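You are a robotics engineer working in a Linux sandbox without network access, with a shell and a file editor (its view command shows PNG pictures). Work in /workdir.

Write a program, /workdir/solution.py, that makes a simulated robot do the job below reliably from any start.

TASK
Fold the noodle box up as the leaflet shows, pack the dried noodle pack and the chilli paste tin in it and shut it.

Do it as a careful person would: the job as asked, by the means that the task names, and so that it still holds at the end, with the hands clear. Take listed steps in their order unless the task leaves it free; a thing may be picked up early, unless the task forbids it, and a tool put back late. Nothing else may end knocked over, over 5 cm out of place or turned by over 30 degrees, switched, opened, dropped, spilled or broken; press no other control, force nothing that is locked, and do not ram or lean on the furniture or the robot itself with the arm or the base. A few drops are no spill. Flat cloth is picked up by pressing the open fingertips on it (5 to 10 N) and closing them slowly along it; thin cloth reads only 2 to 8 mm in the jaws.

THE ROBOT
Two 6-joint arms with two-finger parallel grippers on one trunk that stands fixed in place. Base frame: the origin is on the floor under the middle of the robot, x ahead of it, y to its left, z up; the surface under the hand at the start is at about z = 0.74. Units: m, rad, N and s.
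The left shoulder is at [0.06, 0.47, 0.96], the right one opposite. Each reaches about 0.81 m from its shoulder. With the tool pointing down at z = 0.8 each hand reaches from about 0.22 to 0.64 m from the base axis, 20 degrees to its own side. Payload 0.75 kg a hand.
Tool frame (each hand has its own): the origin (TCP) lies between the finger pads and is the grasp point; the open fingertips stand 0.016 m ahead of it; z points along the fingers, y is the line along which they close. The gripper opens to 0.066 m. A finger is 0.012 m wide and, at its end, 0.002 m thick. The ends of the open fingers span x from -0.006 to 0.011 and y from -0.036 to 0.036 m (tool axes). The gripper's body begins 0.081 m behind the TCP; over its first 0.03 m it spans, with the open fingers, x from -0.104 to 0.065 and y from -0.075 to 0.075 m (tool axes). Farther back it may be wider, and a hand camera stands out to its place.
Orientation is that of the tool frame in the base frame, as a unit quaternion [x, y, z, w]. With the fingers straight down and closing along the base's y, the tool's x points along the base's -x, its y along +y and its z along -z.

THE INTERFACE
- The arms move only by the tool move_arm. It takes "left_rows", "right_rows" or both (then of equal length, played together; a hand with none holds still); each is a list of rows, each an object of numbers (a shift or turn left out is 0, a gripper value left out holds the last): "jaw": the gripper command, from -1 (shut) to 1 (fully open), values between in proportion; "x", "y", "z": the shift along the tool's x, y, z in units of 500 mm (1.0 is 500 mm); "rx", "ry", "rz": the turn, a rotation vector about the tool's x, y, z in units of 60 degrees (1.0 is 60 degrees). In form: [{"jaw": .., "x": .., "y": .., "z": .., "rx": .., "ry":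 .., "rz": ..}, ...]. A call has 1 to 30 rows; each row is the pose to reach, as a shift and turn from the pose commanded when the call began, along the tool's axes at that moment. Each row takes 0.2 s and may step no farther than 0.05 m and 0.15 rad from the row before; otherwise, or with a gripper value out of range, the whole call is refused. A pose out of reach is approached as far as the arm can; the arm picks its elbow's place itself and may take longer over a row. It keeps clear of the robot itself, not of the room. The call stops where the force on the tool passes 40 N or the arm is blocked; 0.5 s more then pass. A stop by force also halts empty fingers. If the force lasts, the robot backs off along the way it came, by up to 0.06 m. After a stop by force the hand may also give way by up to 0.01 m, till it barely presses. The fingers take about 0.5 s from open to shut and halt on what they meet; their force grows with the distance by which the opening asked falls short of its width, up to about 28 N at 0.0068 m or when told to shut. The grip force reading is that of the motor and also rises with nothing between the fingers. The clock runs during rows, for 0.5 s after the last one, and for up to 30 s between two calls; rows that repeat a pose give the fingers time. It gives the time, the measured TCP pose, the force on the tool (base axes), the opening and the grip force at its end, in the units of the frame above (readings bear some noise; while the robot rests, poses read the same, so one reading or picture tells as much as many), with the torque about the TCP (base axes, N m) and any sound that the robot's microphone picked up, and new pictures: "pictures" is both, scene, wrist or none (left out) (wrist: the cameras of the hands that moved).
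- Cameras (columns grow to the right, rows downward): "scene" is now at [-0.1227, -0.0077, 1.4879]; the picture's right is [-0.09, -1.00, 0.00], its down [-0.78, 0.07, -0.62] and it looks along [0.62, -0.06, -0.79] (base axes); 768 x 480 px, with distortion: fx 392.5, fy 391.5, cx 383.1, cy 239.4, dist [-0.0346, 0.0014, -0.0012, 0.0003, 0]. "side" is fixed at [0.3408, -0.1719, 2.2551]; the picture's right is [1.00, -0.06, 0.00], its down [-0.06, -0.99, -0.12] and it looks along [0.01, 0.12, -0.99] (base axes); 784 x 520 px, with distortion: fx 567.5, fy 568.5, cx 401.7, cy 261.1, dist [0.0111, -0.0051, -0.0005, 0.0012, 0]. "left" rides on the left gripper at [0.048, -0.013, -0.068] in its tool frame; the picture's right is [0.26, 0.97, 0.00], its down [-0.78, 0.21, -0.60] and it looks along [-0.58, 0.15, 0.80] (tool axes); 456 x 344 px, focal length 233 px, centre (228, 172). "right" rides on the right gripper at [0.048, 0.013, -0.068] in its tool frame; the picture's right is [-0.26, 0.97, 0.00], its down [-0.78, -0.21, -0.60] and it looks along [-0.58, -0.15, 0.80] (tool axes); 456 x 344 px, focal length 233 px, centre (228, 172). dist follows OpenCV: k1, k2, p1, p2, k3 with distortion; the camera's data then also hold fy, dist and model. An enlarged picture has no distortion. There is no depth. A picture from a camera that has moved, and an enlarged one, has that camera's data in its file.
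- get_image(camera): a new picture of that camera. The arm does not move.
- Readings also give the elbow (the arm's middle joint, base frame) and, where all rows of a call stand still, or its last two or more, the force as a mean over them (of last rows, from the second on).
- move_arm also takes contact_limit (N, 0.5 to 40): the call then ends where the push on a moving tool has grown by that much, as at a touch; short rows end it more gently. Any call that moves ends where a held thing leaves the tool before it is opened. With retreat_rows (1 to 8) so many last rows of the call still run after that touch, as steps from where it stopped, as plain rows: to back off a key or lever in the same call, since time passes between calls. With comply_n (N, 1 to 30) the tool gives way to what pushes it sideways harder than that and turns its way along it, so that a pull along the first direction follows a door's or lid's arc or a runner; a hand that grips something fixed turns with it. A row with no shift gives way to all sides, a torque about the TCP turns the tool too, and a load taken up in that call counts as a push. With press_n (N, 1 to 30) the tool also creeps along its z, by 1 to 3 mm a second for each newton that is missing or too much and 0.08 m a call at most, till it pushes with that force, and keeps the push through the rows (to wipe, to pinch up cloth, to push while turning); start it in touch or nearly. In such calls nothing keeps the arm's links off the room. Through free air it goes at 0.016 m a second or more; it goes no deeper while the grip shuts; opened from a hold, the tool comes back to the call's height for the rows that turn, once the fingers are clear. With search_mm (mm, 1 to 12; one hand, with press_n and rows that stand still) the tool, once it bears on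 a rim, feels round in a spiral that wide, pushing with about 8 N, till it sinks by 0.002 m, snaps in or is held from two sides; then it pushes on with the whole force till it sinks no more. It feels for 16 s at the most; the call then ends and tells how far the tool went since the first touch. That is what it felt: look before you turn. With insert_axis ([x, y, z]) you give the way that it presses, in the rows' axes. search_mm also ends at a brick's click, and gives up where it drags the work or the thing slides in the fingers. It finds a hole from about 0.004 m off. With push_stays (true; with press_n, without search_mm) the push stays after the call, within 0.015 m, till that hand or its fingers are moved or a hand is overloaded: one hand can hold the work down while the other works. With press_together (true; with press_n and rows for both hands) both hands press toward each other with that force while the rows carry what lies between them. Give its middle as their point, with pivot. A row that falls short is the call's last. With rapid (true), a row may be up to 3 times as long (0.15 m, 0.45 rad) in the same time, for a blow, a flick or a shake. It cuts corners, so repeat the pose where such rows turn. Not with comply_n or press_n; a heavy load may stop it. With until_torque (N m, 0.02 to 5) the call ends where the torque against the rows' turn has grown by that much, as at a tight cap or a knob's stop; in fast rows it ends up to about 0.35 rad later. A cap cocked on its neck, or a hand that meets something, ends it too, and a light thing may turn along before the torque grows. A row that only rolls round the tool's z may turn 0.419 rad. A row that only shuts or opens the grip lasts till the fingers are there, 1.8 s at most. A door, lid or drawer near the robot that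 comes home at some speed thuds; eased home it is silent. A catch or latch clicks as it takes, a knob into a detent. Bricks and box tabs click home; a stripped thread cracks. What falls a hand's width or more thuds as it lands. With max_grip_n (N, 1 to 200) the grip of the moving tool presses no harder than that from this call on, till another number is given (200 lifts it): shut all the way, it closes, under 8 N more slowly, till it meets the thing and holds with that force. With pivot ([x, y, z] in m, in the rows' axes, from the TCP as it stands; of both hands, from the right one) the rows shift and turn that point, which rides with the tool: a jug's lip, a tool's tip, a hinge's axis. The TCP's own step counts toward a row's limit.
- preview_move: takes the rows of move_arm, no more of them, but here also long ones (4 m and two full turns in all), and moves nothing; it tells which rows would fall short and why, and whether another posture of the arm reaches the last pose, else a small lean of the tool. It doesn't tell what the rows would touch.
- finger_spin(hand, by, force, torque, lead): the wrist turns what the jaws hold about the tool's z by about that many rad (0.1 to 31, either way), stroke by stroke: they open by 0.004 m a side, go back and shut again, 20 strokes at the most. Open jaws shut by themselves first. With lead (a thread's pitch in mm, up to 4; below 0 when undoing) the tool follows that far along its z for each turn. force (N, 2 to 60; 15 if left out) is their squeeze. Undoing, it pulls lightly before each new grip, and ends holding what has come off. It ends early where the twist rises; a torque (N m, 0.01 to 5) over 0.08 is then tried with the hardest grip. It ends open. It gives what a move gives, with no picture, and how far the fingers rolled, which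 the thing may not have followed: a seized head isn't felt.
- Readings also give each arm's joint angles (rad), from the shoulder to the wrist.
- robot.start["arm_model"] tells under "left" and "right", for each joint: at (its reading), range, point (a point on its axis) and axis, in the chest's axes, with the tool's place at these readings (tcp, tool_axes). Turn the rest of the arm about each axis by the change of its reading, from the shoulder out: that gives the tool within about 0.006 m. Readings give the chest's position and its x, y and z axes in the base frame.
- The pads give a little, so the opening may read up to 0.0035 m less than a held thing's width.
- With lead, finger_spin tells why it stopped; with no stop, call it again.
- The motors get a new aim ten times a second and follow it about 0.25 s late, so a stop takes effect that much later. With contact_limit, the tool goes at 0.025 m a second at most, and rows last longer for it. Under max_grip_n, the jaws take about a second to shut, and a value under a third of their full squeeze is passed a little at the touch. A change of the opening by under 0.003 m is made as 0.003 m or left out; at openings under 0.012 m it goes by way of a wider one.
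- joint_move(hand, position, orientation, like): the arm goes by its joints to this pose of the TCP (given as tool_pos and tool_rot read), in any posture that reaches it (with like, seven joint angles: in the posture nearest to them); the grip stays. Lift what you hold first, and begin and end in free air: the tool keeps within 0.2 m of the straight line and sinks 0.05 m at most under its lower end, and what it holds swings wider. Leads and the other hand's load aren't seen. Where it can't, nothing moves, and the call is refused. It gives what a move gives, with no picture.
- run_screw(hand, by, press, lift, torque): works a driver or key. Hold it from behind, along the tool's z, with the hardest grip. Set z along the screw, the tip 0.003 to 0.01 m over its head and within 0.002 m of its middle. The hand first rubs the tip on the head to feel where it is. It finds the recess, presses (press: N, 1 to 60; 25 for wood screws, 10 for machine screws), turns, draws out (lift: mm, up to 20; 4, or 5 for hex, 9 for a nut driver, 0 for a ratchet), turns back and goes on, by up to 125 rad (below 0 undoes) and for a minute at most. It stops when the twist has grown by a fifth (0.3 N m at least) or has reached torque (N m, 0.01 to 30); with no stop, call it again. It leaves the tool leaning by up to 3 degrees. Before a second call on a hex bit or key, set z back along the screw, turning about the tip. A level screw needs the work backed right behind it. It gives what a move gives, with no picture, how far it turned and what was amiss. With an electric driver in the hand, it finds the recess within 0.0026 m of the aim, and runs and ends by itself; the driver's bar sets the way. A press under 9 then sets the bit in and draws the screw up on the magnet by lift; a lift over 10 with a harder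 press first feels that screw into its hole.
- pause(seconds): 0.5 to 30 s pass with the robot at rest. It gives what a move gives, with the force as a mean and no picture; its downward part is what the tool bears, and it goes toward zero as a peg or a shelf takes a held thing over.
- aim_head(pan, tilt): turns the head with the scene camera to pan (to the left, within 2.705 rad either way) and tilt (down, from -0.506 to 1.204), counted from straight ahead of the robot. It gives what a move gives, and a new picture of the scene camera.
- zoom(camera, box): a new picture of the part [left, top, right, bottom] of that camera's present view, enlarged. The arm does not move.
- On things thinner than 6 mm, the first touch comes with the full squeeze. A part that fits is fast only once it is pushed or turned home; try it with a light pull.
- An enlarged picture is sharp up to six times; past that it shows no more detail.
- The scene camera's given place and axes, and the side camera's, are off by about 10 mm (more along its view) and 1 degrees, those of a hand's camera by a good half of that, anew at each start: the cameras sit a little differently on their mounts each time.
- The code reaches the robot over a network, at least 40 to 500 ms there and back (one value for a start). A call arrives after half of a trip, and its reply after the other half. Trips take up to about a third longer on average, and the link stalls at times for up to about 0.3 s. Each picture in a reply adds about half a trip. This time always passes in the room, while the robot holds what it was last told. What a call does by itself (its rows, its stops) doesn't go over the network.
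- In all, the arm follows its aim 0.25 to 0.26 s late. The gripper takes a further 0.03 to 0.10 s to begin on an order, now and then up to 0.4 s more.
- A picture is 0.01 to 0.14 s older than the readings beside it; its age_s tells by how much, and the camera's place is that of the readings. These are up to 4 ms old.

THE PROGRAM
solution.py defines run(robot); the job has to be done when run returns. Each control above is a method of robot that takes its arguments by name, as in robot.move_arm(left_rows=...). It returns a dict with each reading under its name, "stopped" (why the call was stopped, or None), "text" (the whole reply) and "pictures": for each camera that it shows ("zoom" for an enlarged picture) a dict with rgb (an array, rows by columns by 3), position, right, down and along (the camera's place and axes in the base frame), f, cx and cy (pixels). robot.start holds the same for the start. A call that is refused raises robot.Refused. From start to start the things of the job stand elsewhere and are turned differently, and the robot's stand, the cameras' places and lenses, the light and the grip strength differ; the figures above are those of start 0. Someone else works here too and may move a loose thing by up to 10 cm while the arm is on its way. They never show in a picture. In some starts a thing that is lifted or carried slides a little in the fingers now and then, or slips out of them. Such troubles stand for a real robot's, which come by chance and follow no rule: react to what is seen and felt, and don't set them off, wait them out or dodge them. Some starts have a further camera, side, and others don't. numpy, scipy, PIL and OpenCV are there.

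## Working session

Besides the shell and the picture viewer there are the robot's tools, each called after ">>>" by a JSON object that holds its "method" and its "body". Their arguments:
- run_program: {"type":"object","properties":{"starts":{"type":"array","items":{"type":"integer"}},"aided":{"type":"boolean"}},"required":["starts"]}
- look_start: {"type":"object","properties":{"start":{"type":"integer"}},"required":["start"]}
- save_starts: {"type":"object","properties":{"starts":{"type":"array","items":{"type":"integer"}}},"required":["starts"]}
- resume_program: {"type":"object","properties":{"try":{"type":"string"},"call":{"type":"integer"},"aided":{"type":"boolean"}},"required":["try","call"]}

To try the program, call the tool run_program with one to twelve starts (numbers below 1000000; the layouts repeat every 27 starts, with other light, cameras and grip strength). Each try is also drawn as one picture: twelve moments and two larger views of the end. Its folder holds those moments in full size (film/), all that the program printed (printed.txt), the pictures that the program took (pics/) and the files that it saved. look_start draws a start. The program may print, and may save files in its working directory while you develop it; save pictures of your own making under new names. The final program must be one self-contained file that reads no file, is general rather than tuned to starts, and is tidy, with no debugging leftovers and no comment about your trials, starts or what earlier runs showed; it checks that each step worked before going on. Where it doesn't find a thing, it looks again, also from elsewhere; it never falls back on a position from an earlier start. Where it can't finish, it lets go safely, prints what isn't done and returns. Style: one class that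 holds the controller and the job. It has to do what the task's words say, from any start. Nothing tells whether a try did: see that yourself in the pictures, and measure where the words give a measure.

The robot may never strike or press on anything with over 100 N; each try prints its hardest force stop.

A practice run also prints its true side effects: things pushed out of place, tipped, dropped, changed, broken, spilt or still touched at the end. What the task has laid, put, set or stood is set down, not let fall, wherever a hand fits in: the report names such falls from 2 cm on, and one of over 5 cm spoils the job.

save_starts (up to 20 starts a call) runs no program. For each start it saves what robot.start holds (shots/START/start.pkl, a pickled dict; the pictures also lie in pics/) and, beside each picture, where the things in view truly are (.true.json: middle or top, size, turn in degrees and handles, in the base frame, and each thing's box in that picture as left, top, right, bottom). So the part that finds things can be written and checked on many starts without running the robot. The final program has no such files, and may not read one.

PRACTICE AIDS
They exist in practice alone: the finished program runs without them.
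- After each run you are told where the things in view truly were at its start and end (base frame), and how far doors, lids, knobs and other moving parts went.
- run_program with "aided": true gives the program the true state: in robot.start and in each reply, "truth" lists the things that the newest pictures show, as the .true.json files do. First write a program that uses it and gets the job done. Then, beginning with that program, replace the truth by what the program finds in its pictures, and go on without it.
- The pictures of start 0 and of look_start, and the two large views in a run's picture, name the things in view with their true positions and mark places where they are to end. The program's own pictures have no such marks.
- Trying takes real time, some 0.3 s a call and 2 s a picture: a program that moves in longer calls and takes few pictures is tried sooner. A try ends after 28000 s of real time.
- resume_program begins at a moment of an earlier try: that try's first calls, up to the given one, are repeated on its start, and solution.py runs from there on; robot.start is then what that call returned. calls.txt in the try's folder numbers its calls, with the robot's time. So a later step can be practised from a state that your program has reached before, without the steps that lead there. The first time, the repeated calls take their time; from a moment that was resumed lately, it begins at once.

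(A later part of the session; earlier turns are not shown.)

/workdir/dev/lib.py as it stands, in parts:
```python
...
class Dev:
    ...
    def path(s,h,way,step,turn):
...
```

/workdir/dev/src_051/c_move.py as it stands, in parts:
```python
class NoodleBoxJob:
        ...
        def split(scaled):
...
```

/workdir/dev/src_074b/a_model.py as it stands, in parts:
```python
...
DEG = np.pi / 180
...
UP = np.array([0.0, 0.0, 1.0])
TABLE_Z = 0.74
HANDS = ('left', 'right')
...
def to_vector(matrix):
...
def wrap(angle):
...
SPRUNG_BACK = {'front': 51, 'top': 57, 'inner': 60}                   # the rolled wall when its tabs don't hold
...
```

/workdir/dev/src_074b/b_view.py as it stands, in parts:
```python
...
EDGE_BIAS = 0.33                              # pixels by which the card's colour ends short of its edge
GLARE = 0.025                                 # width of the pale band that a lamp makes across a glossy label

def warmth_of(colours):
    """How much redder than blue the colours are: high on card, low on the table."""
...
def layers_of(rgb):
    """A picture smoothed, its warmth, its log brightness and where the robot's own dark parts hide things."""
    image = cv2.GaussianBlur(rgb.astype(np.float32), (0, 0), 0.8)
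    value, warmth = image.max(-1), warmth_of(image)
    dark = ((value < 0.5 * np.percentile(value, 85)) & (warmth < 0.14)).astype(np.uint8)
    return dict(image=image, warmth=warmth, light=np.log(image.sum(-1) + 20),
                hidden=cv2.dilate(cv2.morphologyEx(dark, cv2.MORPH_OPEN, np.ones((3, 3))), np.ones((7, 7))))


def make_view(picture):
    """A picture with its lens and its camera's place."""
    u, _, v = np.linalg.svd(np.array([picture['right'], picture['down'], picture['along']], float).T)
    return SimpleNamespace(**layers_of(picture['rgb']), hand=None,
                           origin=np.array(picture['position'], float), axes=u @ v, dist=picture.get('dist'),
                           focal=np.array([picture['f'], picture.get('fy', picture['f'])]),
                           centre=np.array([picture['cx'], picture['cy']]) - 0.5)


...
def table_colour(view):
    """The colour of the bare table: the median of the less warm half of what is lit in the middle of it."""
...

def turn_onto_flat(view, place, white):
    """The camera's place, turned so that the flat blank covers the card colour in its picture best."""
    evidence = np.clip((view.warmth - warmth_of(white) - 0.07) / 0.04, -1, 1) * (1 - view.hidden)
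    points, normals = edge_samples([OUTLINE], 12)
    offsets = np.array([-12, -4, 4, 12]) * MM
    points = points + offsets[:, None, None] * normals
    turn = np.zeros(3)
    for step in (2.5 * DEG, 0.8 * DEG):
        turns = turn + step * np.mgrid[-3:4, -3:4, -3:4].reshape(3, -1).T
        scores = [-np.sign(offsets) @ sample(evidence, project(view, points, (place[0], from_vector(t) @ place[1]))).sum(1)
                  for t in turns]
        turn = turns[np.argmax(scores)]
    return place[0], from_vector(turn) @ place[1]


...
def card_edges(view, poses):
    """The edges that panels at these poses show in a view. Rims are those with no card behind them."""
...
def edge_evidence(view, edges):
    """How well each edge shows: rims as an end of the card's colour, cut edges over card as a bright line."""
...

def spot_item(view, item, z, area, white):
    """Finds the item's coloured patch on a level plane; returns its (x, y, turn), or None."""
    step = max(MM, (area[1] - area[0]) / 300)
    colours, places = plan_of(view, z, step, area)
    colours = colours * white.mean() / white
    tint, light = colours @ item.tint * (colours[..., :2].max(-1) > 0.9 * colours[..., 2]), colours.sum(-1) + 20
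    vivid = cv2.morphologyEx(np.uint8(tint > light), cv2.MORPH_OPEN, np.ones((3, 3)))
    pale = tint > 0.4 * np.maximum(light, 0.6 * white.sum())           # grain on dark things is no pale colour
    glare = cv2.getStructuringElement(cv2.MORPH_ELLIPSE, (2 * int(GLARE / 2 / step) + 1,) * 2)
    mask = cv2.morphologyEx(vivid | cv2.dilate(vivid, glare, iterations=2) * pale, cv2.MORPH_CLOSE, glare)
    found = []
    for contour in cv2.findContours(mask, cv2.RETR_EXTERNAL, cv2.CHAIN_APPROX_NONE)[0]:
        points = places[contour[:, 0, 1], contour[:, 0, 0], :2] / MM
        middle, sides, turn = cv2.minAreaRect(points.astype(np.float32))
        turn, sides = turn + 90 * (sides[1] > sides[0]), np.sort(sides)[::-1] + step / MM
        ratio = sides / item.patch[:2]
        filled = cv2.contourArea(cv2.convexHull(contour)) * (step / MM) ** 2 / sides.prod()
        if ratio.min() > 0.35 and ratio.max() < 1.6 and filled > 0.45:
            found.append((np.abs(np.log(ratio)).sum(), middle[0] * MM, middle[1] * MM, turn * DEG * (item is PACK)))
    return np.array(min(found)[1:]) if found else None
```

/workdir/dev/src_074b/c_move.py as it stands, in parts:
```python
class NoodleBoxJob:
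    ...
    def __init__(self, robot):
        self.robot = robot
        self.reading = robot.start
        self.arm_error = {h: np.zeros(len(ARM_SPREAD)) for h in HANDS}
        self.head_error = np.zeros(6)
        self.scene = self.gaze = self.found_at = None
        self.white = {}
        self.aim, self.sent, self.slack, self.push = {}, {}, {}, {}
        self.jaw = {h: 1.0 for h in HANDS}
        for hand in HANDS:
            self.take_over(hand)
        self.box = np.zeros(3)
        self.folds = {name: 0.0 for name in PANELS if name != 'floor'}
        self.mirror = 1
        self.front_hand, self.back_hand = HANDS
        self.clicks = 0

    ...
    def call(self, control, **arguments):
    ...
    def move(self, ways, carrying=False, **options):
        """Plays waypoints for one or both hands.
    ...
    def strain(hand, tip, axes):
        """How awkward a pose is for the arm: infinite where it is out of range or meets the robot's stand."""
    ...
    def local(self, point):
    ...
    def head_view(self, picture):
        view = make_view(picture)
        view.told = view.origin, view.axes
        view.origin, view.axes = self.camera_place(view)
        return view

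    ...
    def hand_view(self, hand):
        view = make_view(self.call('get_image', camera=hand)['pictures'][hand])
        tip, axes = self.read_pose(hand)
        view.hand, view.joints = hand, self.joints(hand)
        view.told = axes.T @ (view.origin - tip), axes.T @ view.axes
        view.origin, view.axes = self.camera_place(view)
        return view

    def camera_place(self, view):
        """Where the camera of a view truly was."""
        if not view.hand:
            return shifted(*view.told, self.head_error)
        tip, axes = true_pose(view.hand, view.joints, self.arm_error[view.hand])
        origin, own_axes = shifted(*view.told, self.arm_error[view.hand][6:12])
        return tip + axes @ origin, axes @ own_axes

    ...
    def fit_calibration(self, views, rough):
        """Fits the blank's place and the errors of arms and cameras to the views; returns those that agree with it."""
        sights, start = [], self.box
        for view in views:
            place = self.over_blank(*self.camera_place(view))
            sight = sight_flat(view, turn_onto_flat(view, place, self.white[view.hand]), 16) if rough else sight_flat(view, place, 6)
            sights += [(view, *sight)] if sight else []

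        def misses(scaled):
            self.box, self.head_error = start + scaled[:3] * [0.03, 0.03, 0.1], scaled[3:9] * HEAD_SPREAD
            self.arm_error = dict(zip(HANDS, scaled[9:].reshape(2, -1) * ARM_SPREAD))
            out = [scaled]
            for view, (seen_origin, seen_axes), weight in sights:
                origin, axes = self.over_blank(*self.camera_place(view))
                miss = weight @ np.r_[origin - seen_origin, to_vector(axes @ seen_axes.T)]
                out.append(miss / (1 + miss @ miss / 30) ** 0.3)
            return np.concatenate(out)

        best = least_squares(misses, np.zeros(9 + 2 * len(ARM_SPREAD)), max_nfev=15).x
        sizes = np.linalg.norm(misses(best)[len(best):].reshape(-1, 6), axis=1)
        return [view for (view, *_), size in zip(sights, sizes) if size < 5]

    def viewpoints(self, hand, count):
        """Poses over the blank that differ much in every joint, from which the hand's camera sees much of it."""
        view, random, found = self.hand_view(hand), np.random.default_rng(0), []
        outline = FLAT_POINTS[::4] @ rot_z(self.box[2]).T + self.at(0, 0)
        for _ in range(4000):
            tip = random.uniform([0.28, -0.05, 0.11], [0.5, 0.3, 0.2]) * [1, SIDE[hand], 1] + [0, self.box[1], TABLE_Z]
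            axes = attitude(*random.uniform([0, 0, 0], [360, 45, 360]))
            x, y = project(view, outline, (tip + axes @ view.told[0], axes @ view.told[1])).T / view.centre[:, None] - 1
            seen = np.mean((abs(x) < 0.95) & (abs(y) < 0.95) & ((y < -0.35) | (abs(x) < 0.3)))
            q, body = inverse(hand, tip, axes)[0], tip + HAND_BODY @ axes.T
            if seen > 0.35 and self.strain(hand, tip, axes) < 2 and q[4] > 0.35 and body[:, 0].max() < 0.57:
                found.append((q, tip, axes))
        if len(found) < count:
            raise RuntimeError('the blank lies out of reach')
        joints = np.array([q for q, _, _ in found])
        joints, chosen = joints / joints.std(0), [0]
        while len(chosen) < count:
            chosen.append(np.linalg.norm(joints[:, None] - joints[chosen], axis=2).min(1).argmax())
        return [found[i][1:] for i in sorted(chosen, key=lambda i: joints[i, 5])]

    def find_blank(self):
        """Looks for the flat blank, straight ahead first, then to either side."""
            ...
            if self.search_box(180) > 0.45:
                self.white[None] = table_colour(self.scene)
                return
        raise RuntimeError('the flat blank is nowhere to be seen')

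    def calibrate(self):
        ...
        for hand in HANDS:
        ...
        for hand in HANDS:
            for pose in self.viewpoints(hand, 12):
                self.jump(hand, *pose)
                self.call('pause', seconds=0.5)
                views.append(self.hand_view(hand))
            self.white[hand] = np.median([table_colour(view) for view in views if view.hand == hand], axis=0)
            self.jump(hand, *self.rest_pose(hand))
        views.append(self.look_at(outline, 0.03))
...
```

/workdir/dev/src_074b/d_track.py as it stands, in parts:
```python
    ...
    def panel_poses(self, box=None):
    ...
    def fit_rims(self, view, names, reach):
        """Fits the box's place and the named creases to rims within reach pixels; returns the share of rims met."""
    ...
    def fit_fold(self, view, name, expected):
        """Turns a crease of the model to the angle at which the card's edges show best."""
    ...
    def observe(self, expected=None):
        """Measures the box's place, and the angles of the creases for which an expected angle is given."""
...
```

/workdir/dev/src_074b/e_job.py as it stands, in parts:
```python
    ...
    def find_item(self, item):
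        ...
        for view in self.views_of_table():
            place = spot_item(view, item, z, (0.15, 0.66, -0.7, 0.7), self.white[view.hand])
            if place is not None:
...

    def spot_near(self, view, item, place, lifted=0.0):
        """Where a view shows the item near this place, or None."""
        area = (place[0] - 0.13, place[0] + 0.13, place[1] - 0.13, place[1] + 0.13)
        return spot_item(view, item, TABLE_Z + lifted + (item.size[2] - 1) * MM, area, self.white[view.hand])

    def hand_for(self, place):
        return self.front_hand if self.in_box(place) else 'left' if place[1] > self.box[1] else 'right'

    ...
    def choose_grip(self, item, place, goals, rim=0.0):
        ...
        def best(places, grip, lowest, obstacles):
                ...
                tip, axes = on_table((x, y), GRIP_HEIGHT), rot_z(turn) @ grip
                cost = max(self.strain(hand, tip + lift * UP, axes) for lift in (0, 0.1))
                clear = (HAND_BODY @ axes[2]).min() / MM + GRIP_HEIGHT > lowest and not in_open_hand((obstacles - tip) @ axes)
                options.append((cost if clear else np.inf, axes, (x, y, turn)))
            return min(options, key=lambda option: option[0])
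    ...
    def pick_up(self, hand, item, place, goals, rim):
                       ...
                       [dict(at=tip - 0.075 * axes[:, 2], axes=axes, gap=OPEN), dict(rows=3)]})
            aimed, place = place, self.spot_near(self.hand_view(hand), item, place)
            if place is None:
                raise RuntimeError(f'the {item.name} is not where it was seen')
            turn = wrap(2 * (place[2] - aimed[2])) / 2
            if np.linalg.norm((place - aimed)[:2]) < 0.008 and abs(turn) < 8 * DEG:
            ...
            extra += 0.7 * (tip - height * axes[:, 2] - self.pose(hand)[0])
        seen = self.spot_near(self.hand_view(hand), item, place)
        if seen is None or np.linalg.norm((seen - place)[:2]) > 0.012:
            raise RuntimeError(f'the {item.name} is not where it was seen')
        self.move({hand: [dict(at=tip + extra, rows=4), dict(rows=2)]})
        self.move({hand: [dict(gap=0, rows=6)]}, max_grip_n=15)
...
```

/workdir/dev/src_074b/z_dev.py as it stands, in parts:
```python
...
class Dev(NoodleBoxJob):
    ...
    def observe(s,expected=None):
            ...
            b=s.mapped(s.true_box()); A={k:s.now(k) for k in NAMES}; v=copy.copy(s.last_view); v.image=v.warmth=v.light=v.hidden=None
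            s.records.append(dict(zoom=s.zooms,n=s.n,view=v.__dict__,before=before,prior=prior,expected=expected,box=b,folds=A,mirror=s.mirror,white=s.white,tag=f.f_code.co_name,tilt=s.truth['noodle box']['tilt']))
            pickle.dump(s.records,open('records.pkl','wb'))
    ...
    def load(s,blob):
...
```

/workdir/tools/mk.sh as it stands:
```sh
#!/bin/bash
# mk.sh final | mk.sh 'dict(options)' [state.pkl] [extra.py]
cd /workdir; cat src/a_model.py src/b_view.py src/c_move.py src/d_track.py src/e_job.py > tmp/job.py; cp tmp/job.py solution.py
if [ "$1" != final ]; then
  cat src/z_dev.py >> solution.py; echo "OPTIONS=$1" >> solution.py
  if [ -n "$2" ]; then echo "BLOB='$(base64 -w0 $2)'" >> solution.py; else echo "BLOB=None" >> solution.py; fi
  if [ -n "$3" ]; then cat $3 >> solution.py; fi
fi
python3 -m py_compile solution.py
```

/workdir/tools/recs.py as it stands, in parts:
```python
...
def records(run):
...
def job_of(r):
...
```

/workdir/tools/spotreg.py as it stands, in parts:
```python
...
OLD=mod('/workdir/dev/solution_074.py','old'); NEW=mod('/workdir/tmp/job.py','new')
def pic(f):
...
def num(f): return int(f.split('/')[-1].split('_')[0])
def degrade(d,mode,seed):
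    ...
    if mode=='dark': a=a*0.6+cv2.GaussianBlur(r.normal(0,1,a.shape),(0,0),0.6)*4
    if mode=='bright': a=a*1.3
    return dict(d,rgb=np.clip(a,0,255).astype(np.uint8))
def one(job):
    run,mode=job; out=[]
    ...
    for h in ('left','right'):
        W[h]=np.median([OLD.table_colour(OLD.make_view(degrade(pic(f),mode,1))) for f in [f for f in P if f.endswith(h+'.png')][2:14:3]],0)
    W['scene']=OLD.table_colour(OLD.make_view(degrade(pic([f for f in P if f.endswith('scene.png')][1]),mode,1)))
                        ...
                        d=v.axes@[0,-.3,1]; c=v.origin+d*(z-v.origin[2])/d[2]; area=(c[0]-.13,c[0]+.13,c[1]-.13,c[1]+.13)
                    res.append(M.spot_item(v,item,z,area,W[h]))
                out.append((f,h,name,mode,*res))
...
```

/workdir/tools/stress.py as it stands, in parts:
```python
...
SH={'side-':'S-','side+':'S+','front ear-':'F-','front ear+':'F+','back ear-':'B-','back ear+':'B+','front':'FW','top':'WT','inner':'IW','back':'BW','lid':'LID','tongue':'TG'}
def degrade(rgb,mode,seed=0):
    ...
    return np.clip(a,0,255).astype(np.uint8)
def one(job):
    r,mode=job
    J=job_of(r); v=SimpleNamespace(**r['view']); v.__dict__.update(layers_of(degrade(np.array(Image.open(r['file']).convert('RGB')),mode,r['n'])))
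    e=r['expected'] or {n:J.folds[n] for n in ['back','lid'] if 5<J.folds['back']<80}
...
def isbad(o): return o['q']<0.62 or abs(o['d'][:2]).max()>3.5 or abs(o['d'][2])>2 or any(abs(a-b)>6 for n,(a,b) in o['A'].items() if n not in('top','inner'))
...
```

```bash
cd /workdir && python3 - <<'E'
def sub(p,pairs):
    s=open(p).read()
    for a,b in pairs:
        assert s.count(a)==1,(p,a,s.count(a))
        s=s.replace(a,b)
    open(p,'w').write(s)
sub('src/b_view.py',[
("GLARE = 0.025 ","GREY = 170.0                                  # the level to which each colour of the bare table is balanced\nGLARE = 0.025 "),
("(warmth < 0.14)","(warmth < 0.085)"),
('''def make_view(picture):
    """A picture with its lens and its camera's place."""''','''def make_view(picture, gains):
    """A picture, its colours balanced by these gains, with its lens and its camera's place."""'''),
("**layers_of(picture['rgb']), hand=None","**layers_of(picture['rgb'] * gains), hand=None"),
("def turn_onto_flat(view, place, white):","def turn_onto_flat(view, place):"),
("(view.warmth - warmth_of(white) - 0.07)","(view.warmth - 0.07)"),
("def spot_item(view, item, z, area, white):","def spot_item(view, item, z, area):"),
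("    colours = colours * white.mean() / white\n",""),
("np.maximum(light, 0.6 * white.sum())           # grain","np.maximum(light, 1.8 * GREY)                  # grain"),
])
sub('src/c_move.py',[
("        self.white = {}\n","        self.gains = {camera: np.ones(3) for camera in (None, *HANDS)}\n        self.poor_attitudes = []\n"),
("view = make_view(picture)","view = make_view(picture, self.gains[None])"),
("view = make_view(self.call('get_image', camera=hand)['pictures'][hand])","view = make_view(self.call('get_image', camera=hand)['pictures'][hand], self.gains[hand])"),
("turn_onto_flat(view, place, self.white[view.hand])","turn_onto_flat(view, place)"),
("                self.white[None] = table_colour(self.scene)\n","                self.balance(self.scene)\n"),
("            self.white[hand] = np.median([table_colour(view) for view in views if view.hand == hand], axis=0)\n",""),
('''    def viewpoints(self, hand, count):
        """Poses over the blank that differ much in every joint, from which the hand's camera sees much of it."""
        view, random, found = self.hand_view(hand), np.random.default_rng(0), []
''','''    def viewpoints(self, view, count):
        """Poses over the blank that differ much in every joint, from which the view's hand camera sees much of it."""
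        hand, random, found = view.hand, np.random.default_rng(0), []
'''),
('''            for pose in self.viewpoints(hand, 12):
''','''            first = self.hand_view(hand)
            self.balance(first)
            for pose in self.viewpoints(first, 12):
'''),
('''    def camera_place(self, view):
''','''    def balance(self, view):
        """Takes the colour cast and the brightness of the view's camera out of its further pictures."""
        self.gains[view.hand] *= GREY / table_colour(view)

    def camera_place(self, view):
'''),
])
sub('src/e_job.py',[
("(0.15, 0.66, -0.7, 0.7), self.white[view.hand])","(0.15, 0.66, -0.7, 0.7))"),
("MM, area, self.white[view.hand])","MM, area)"),
('''    def hand_for(self, place):
''','''    def spot_below(self, hand, item, place, within):
        """Where the hand's camera shows the item. After a miss the next grip is chosen so that it looks from elsewhere."""
        seen = self.spot_near(self.hand_view(hand), item, place)
        if seen is None or np.linalg.norm((seen - place)[:2]) > within:
            self.poor_attitudes.append(self.aim[hand][1])
            raise RuntimeError(f'the {item.name} is not where it was seen')
        return seen

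    def hand_for(self, place):
'''),
('''                cost = max(self.strain(hand, tip + lift * UP, axes) for lift in (0, 0.1))
''','''                cost = max(self.strain(hand, tip + lift * UP, axes) for lift in (0, 0.1))
                cost += sum(np.linalg.norm(to_vector(axes.T @ poor)) < 11 * DEG for poor in self.poor_attitudes)
'''),
('''            aimed, place = place, self.spot_near(self.hand_view(hand), item, place)
            if place is None:
                raise RuntimeError(f'the {item.name} is not where it was seen')
''','''            aimed, place = place, self.spot_below(hand, item, place, np.inf)
'''),
('''        seen = self.spot_near(self.hand_view(hand), item, place)
        if seen is None or np.linalg.norm((seen - place)[:2]) > 0.012:
            raise RuntimeError(f'the {item.name} is not where it was seen')
        self.move({hand: [dict(at=tip + extra, rows=4)''','''        self.spot_below(hand, item, place, 0.012)
        self.move({hand: [dict(at=tip + extra, rows=4)'''),
])
sub('src/z_dev.py',[("white=s.white,","white=None,gains=s.gains,")])
E
cat src/a_model.py src/b_view.py src/c_move.py src/d_track.py src/e_job.py > tmp/job.py; python3 -m pyflakes tmp/job.py 2>&1 | head; awk 'length>125' tmp/job.py | wc -l
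python3 - <<'E'
import pickle
r=pickle.load(open('/workdir/runs/064_start155/records.pkl','rb'))[33]; print(r['white'],r['expected'],r['tag'])
E
```

```text
python3.13: No module named pyflakes
5
{None: array([195.15228, 180.8834 , 160.19894], dtype=float32), 'left': array([165.87451, 147.97424, 129.97092], dtype=float32), 'right': array([150.72618, 139.40338, 124.8568 ], dtype=float32)} {'front': 43, 'top': 38, 'inner': 5} fold_front
```

```bash
cd /workdir && python3 - <<'E'
p='tools/stress.py'; s=open(p).read()
s=s.replace("layers_of(degrade(np.array(Image.open(r['file']).convert('RGB')),mode,r['n']))","layers_of(degrade(np.array(Image.open(r['file']).convert('RGB')),mode,r['n'])*gains_of(r,mode))")
s=s.replace("def one(job):","""def gains_of(r,mode):
    w=r['white'][None] if r['white'] else GREY/r['gains'][None]
    return GREY/degrade(np.tile(w,(30,30,1)),mode).mean((0,1))
def one(job):""")
open(p,'w').write(s)
p='tools/spotreg.py'; s=open(p).read()
s=s.replace("res.append(M.spot_item(v,item,z,area,W[h]))","res.append(M.spot_item(v,item,z,area,W[h]) if M is OLD else M.spot_item(M.make_view(degrade(pic(f),mode,num(f)),M.GREY/W[h]),item,z,area))")
s=s.replace("    if mode=='bright': a=a*1.3\n","    if mode=='bright': a=a*1.3\n    if mode=='cool': a=a*[0.85,1.02,1.15]+cv2.GaussianBlur(r.normal(0,1,a.shape),(0,0),0.6)*4\n")
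s=s.replace("[2:14:3]]","[1:2]]")
open(p,'w').write(s)
E
time timeout 570 python3 tools/stress.py plain,cool,warm,dark runs/064_*
```

```text
plain 296 95% [0.89 0.86 0.3 ] q [0.79 0.81 0.86 0.95] bad 2
    064_start154 47 press_lid q0.89 [0.4 0.6 0.5] LID=79(88) 
    064_start162 50 press_lid q0.83 [-0.2  0.8 -0.1] LID=78(87) 
cool 296 95% [0.89 0.85 0.3 ] q [0.79 0.81 0.87 0.95] bad 1
    064_start162 50 press_lid q0.83 [-0.2  0.8 -0.1] LID=78(87) 
warm 296 95% [0.88 0.86 0.3 ] q [0.78 0.81 0.86 0.95] bad 1
    064_start162 50 press_lid q0.83 [-0.2  0.8 -0.1] LID=78(87) 
dark 296 95% [0.9  0.88 0.31] q [0.82 0.82 0.86 0.95] bad 1
    064_start154 47 press_lid q0.89 [0.4 0.7 0.4] LID=78(88) 
real	8m58.366s
user	17m5.317s
sys	0m9.012s
```

```bash
cd /workdir && cat > tools/wrong.py <<'E'
"""wrong.py modes run... : the picture from before a step, fitted with the angles expected after it."""
import sys,time; sys.path.insert(0,'/workdir/tools')
from stress import *
def two(job):
    r,e,tag,mode=job
    J=job_of(r); J.folds={k:float(v) for k,v in r['folds'].items()}; J.box=r['box']+[.001,-.001,.003]
    v=SimpleNamespace(**r['view']); v.__dict__.update(layers_of(degrade(np.array(Image.open(r['file']).convert('RGB')),mode,r['n'])*gains_of(r,mode)))
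    J.look_at=lambda *a:v; J.look_round=lambda:0; J.search_box=lambda t:0; q=[]
    m=J.measure
    def meas(*a): q.append(m(*a)); return q[-1]
    J.measure=meas
    try: J.observe(e); ok=1
    except RuntimeError: ok=0
    d=J.local(np.array([*r['box'][:2],TABLE_Z]))
    return dict(run=r['run'],i=r['i'],file=r['file'],mode=mode,tag=tag,q=max(q)*ok,d=np.array([d[0],d[1],wrap(r['box'][2]-J.box[2])/DEG]),A={n:(J.folds[n],r['folds'][n]) for n in e},tilt=r['tilt'])
if __name__=='__main__':
    R=[]
    for run in sys.argv[2:]:
        X=records(run)
        for i,r in enumerate(X): r['i']=i
        for a,b in zip(X,X[1:]):
            if b['expected'] and b['tag'] in ('fold_front','raise_side','fold_ears','raise_lid','lift_near_side','lift_far_side') and a['tilt']<2:
                R.append((a,b['expected'],b['tag']))
                if b['tag']=='fold_front' and b['expected']['front']>80: R.append((a,dict(SPRUNG_BACK),'sprung'))
    for mode in sys.argv[1].split(','):
        with Pool(2) as p: O=p.map(two,[(*r,mode) for r in R])
        bad=[o for o in O if isbad(o)]
        from collections import Counter
        print(mode,len(O),Counter(o['tag'] for o in O),'bad',Counter(o['tag'] for o in bad),flush=True)
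        for o in bad[:30]: print('   ',o['run'],o['i'],o['tag'],'q%.2f'%o['q'],o['d'].round(1),' '.join(f"{SH[n]}={a:.0f}({b:.0f})" for n,(a,b) in o['A'].items()),o['tilt'] or '')
E
time timeout 570 python3 tools/wrong.py plain runs/064_* runs/061_*
```

```text
plain 338 Counter({'fold_ears': 96, 'fold_front': 66, 'raise_side': 50, 'raise_lid': 46, 'lift_near_side': 34, 'lift_far_side': 23, 'sprung': 23}) bad Counter({'sprung': 16, 'fold_front': 5})
    064_start147 30 sprung q0.72 [ 0.5 -0.5  0. ] FW=95(43) WT=125(36) IW=62(7) 
    064_start151 30 sprung q0.79 [ 0.5  0.2 -0.1] FW=10(44) WT=47(38) IW=43(6) 
    064_start153 31 sprung q0.78 [-0.5  0.2 -0.1] FW=12(44) WT=68(40) IW=72(5) 
    064_start154 34 sprung q0.86 [0.3 0.1 0.4] FW=95(42) WT=121(40) IW=67(4) 
    064_start155 35 sprung q0.80 [-0.3  0.2 -0.1] FW=25(44) WT=58(40) IW=13(4) 
    064_start156 30 sprung q0.82 [ 0.2 -0.1  0. ] FW=24(43) WT=6(37) IW=68(6) 
    064_start158 30 sprung q0.80 [ 0.4 -0.5  0.1] FW=92(43) WT=124(38) IW=64(6) 
    064_start160 34 sprung q0.80 [ 0.4 -0.8 -0. ] FW=92(44) WT=128(36) IW=60(6) 
    064_start161 33 sprung q0.78 [-0.4  0.4 -0.1] FW=17(44) WT=37(37) IW=46(6) 
    064_start162 35 fold_front q0.75 [0.2 0.4 0.1] FW=4(44) WT=82(38) IW=11(5) 
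    064_start162 35 sprung q0.80 [0.2 0.4 0.1] FW=28(44) WT=7(38) IW=64(5) 
    061_start104 41 fold_front q0.70 [ 0.3 -0.3  0.2] FW=36(42) WT=88(40) IW=95(4) 
    061_start104 41 sprung q0.80 [ 0.3 -0.3  0.2] FW=93(42) WT=124(40) IW=64(4) 
    061_start82 30 fold_front q0.79 [0.4 0.3 0. ] FW=3(44) WT=75(40) IW=101(4) 
    061_start82 30 sprung q0.80 [0.4 0.3 0. ] FW=13(44) WT=70(40) IW=16(4) 
    061_start84 37 sprung q0.82 [0.6 0.7 0.2] FW=26(44) WT=6(35) IW=66(7) 
    061_start86 39 sprung q0.82 [ 0.8 -0.1 -0.3] FW=26(44) WT=-5(39) IW=79(4) 
    061_start87 30 sprung q0.80 [ 0.5 -0.   0.1] FW=93(44) WT=124(36) IW=64(6) 
    061_start93 33 fold_front q0.80 [-0.3 -0.7 -0.3] FW=93(44) WT=87(38) IW=94(6) 
    061_start93 33 sprung q0.82 [-0.3 -0.7 -0.3] FW=28(44) WT=-3(38) IW=74(6) 
    061_start95 36 fold_front q0.65 [-0.1  1.3 -0. ] FW=81(43) WT=90(40) IW=94(4) 
real	4m4.381s
user	7m51.933s
sys	0m2.418s
```

```bash
cd /workdir && cat > tools/front4.py <<'E'
"""front4.py mode run... : fits every front-wall record from each resting shape."""
import sys,time; sys.path.insert(0,'/workdir/tools')
from stress import *
SHAPES=[dict(front=0,top=0,inner=0),dict(front=43,top=38,inner=5),dict(front=51,top=57,inner=60),dict(front=89,top=87,inner=94)]
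def two(job):
    r,mode=job; out=[]
    v=SimpleNamespace(**r['view']); v.__dict__.update(layers_of(degrade(np.array(Image.open(r['file']).convert('RGB')),mode,r['n'])*gains_of(r,mode)))
    for e in SHAPES:
        J=job_of(r); J.folds=dict(r['prior']); J.box=r['before'].copy(); J.folds.update(e)
        J.fit_rims(v,e,28)
        for n,a in e.items(): J.fit_fold(v,n,a)
        q=J.fit_rims(v,e,7); ev=edge_evidence(v,card_edges(v,J.panel_poses())).sum()
        out.append((q,ev,*[J.folds[n] for n in e]))
    return dict(run=r['run'],i=r['i'],true=[r['folds'][n] for n in e],fits=np.array(out),exp=r['expected'])
if __name__=='__main__':
    R=[]
    for run in sys.argv[2:]:
        try: X=records(run)
        except Exception as e: continue
        for i,r in enumerate(X): r['i']=i
        I=[i for i,r in enumerate(X) if r['expected'] and 'front' in r['expected'] and len(r['expected'])==3]
        if I: R+=[X[i] for i in [I[0]-1]+I]
    with Pool(2) as p: O=p.map(two,[(r,sys.argv[1]) for r in R])
    pickle.dump(O,open(f'tmp/front4_{sys.argv[1]}.pkl','wb')); print(len(O))
E
cat > tmp/f4.py <<'E'
import pickle,sys,numpy as np
np.set_printoptions(precision=2,suppress=True,linewidth=200)
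O=pickle.load(open(f'/workdir/tmp/front4_{sys.argv[1]}.pkl','rb'))
cls=lambda a: 0 if a<20 else 2 if a>80 else 1
for name,key in (('share',lambda f:f[0]),('evidence',lambda f:f[1]),('both',lambda f:f[1]+100*f[0])):
    bad=[o for o in O if abs(max(o['fits'],key=key)[2]-o['true'][0])>6]
    print(name,len(O),'bad',len(bad),'wrong class',sum(cls(max(o['fits'],key=key)[2])!=cls(o['true'][0]) for o in O))
    for o in bad[:6]: print('  ',o['run'],o['i'],np.round(o['true']),o['fits'].round(2).tolist())
from collections import Counter
print(Counter(tuple(np.round(np.array(o['true'])/20).astype(int)*20) for o in O))
E
time timeout 575 python3 tools/front4.py plain runs/064_* runs/07[123]_* runs/063_* runs/060_*; python3 tmp/f4.py plain
```

```text
multiprocessing.pool.RemoteTraceback: 
"""
Traceback (most recent call last):
  File "/workdir/tools/front4.py", line 7, in two
    v=SimpleNamespace(**r['view']); v.__dict__.update(layers_of(degrade(np.array(Image.open(r['file']).convert('RGB')),mode,r['n'])*gains_of(r,mode)))
                                                                                                                                    ~~~~~~~~^^^^^^^^
  File "/workdir/tools/stress.py", line 18, in gains_of
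    w=r['white'][None] if r['white'] else GREY/r['gains'][None]
                          ~^^^^^^^^^
ValueError: The truth value of an array with more than one element is ambiguous. Use a.any() or a.all()
"""

The above exception was the direct cause of the following exception:

Traceback (most recent call last):
  File "/workdir/tools/front4.py", line 23, in <module>
    with Pool(2) as p: O=p.map(two,[(r,sys.argv[1]) for r in R])
                         ~~~~~^^^^^^^^^^^^^^^^^^^^^^^^^^^^^^^^^^
ValueError: The truth value of an array with more than one element is ambiguous. Use a.any() or a.all()

real	7m12.218s
user	13m56.911s
sys	0m0.991s
Traceback (most recent call last):
  File "/workdir/tmp/f4.py", line 3, in <module>
    O=pickle.load(open(f'/workdir/tmp/front4_{sys.argv[1]}.pkl','rb'))
                  ~~~~^^^^^^^^^^^^^^^^^^^^^^^^^^^^^^^^^^^^^^^^^^^^^^^
FileNotFoundError: [Errno 2] No such file or directory: '/workdir/tmp/front4_plain.pkl'
```

```bash
cd /workdir && python3 - <<'E'
p='tools/stress.py'; s=open(p).read()
s=s.replace("w=r['white'][None] if r['white'] else GREY/r['gains'][None]","w=r['white']; w=GREY/r['gains'][None] if w is None else w[None] if isinstance(w,dict) else w")
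open(p,'w').write(s)
E
time timeout 578 python3 tools/front4.py plain runs/064_* runs/07[123]_* runs/063_* runs/061_*; python3 tmp/f4.py plain
```

```text
real	9m38.016s
user	0m0.797s
sys	0m0.133s
Traceback (most recent call last):
  File "/workdir/tmp/f4.py", line 3, in <module>
    O=pickle.load(open(f'/workdir/tmp/front4_{sys.argv[1]}.pkl','rb'))
                  ~~~~^^^^^^^^^^^^^^^^^^^^^^^^^^^^^^^^^^^^^^^^^^^^^^^
FileNotFoundError: [Errno 2] No such file or directory: '/workdir/tmp/front4_plain.pkl'
```

```bash
cd /workdir && pkill -f front4.py; nohup python3 tools/front4.py plain runs/064_* runs/07[123]_* runs/063_* runs/061_* > tmp/f4.log 2>&1 &
cd /workdir && tools/mk.sh final && cp solution.py dev/solution_075.py
```

```text
(no output)
```

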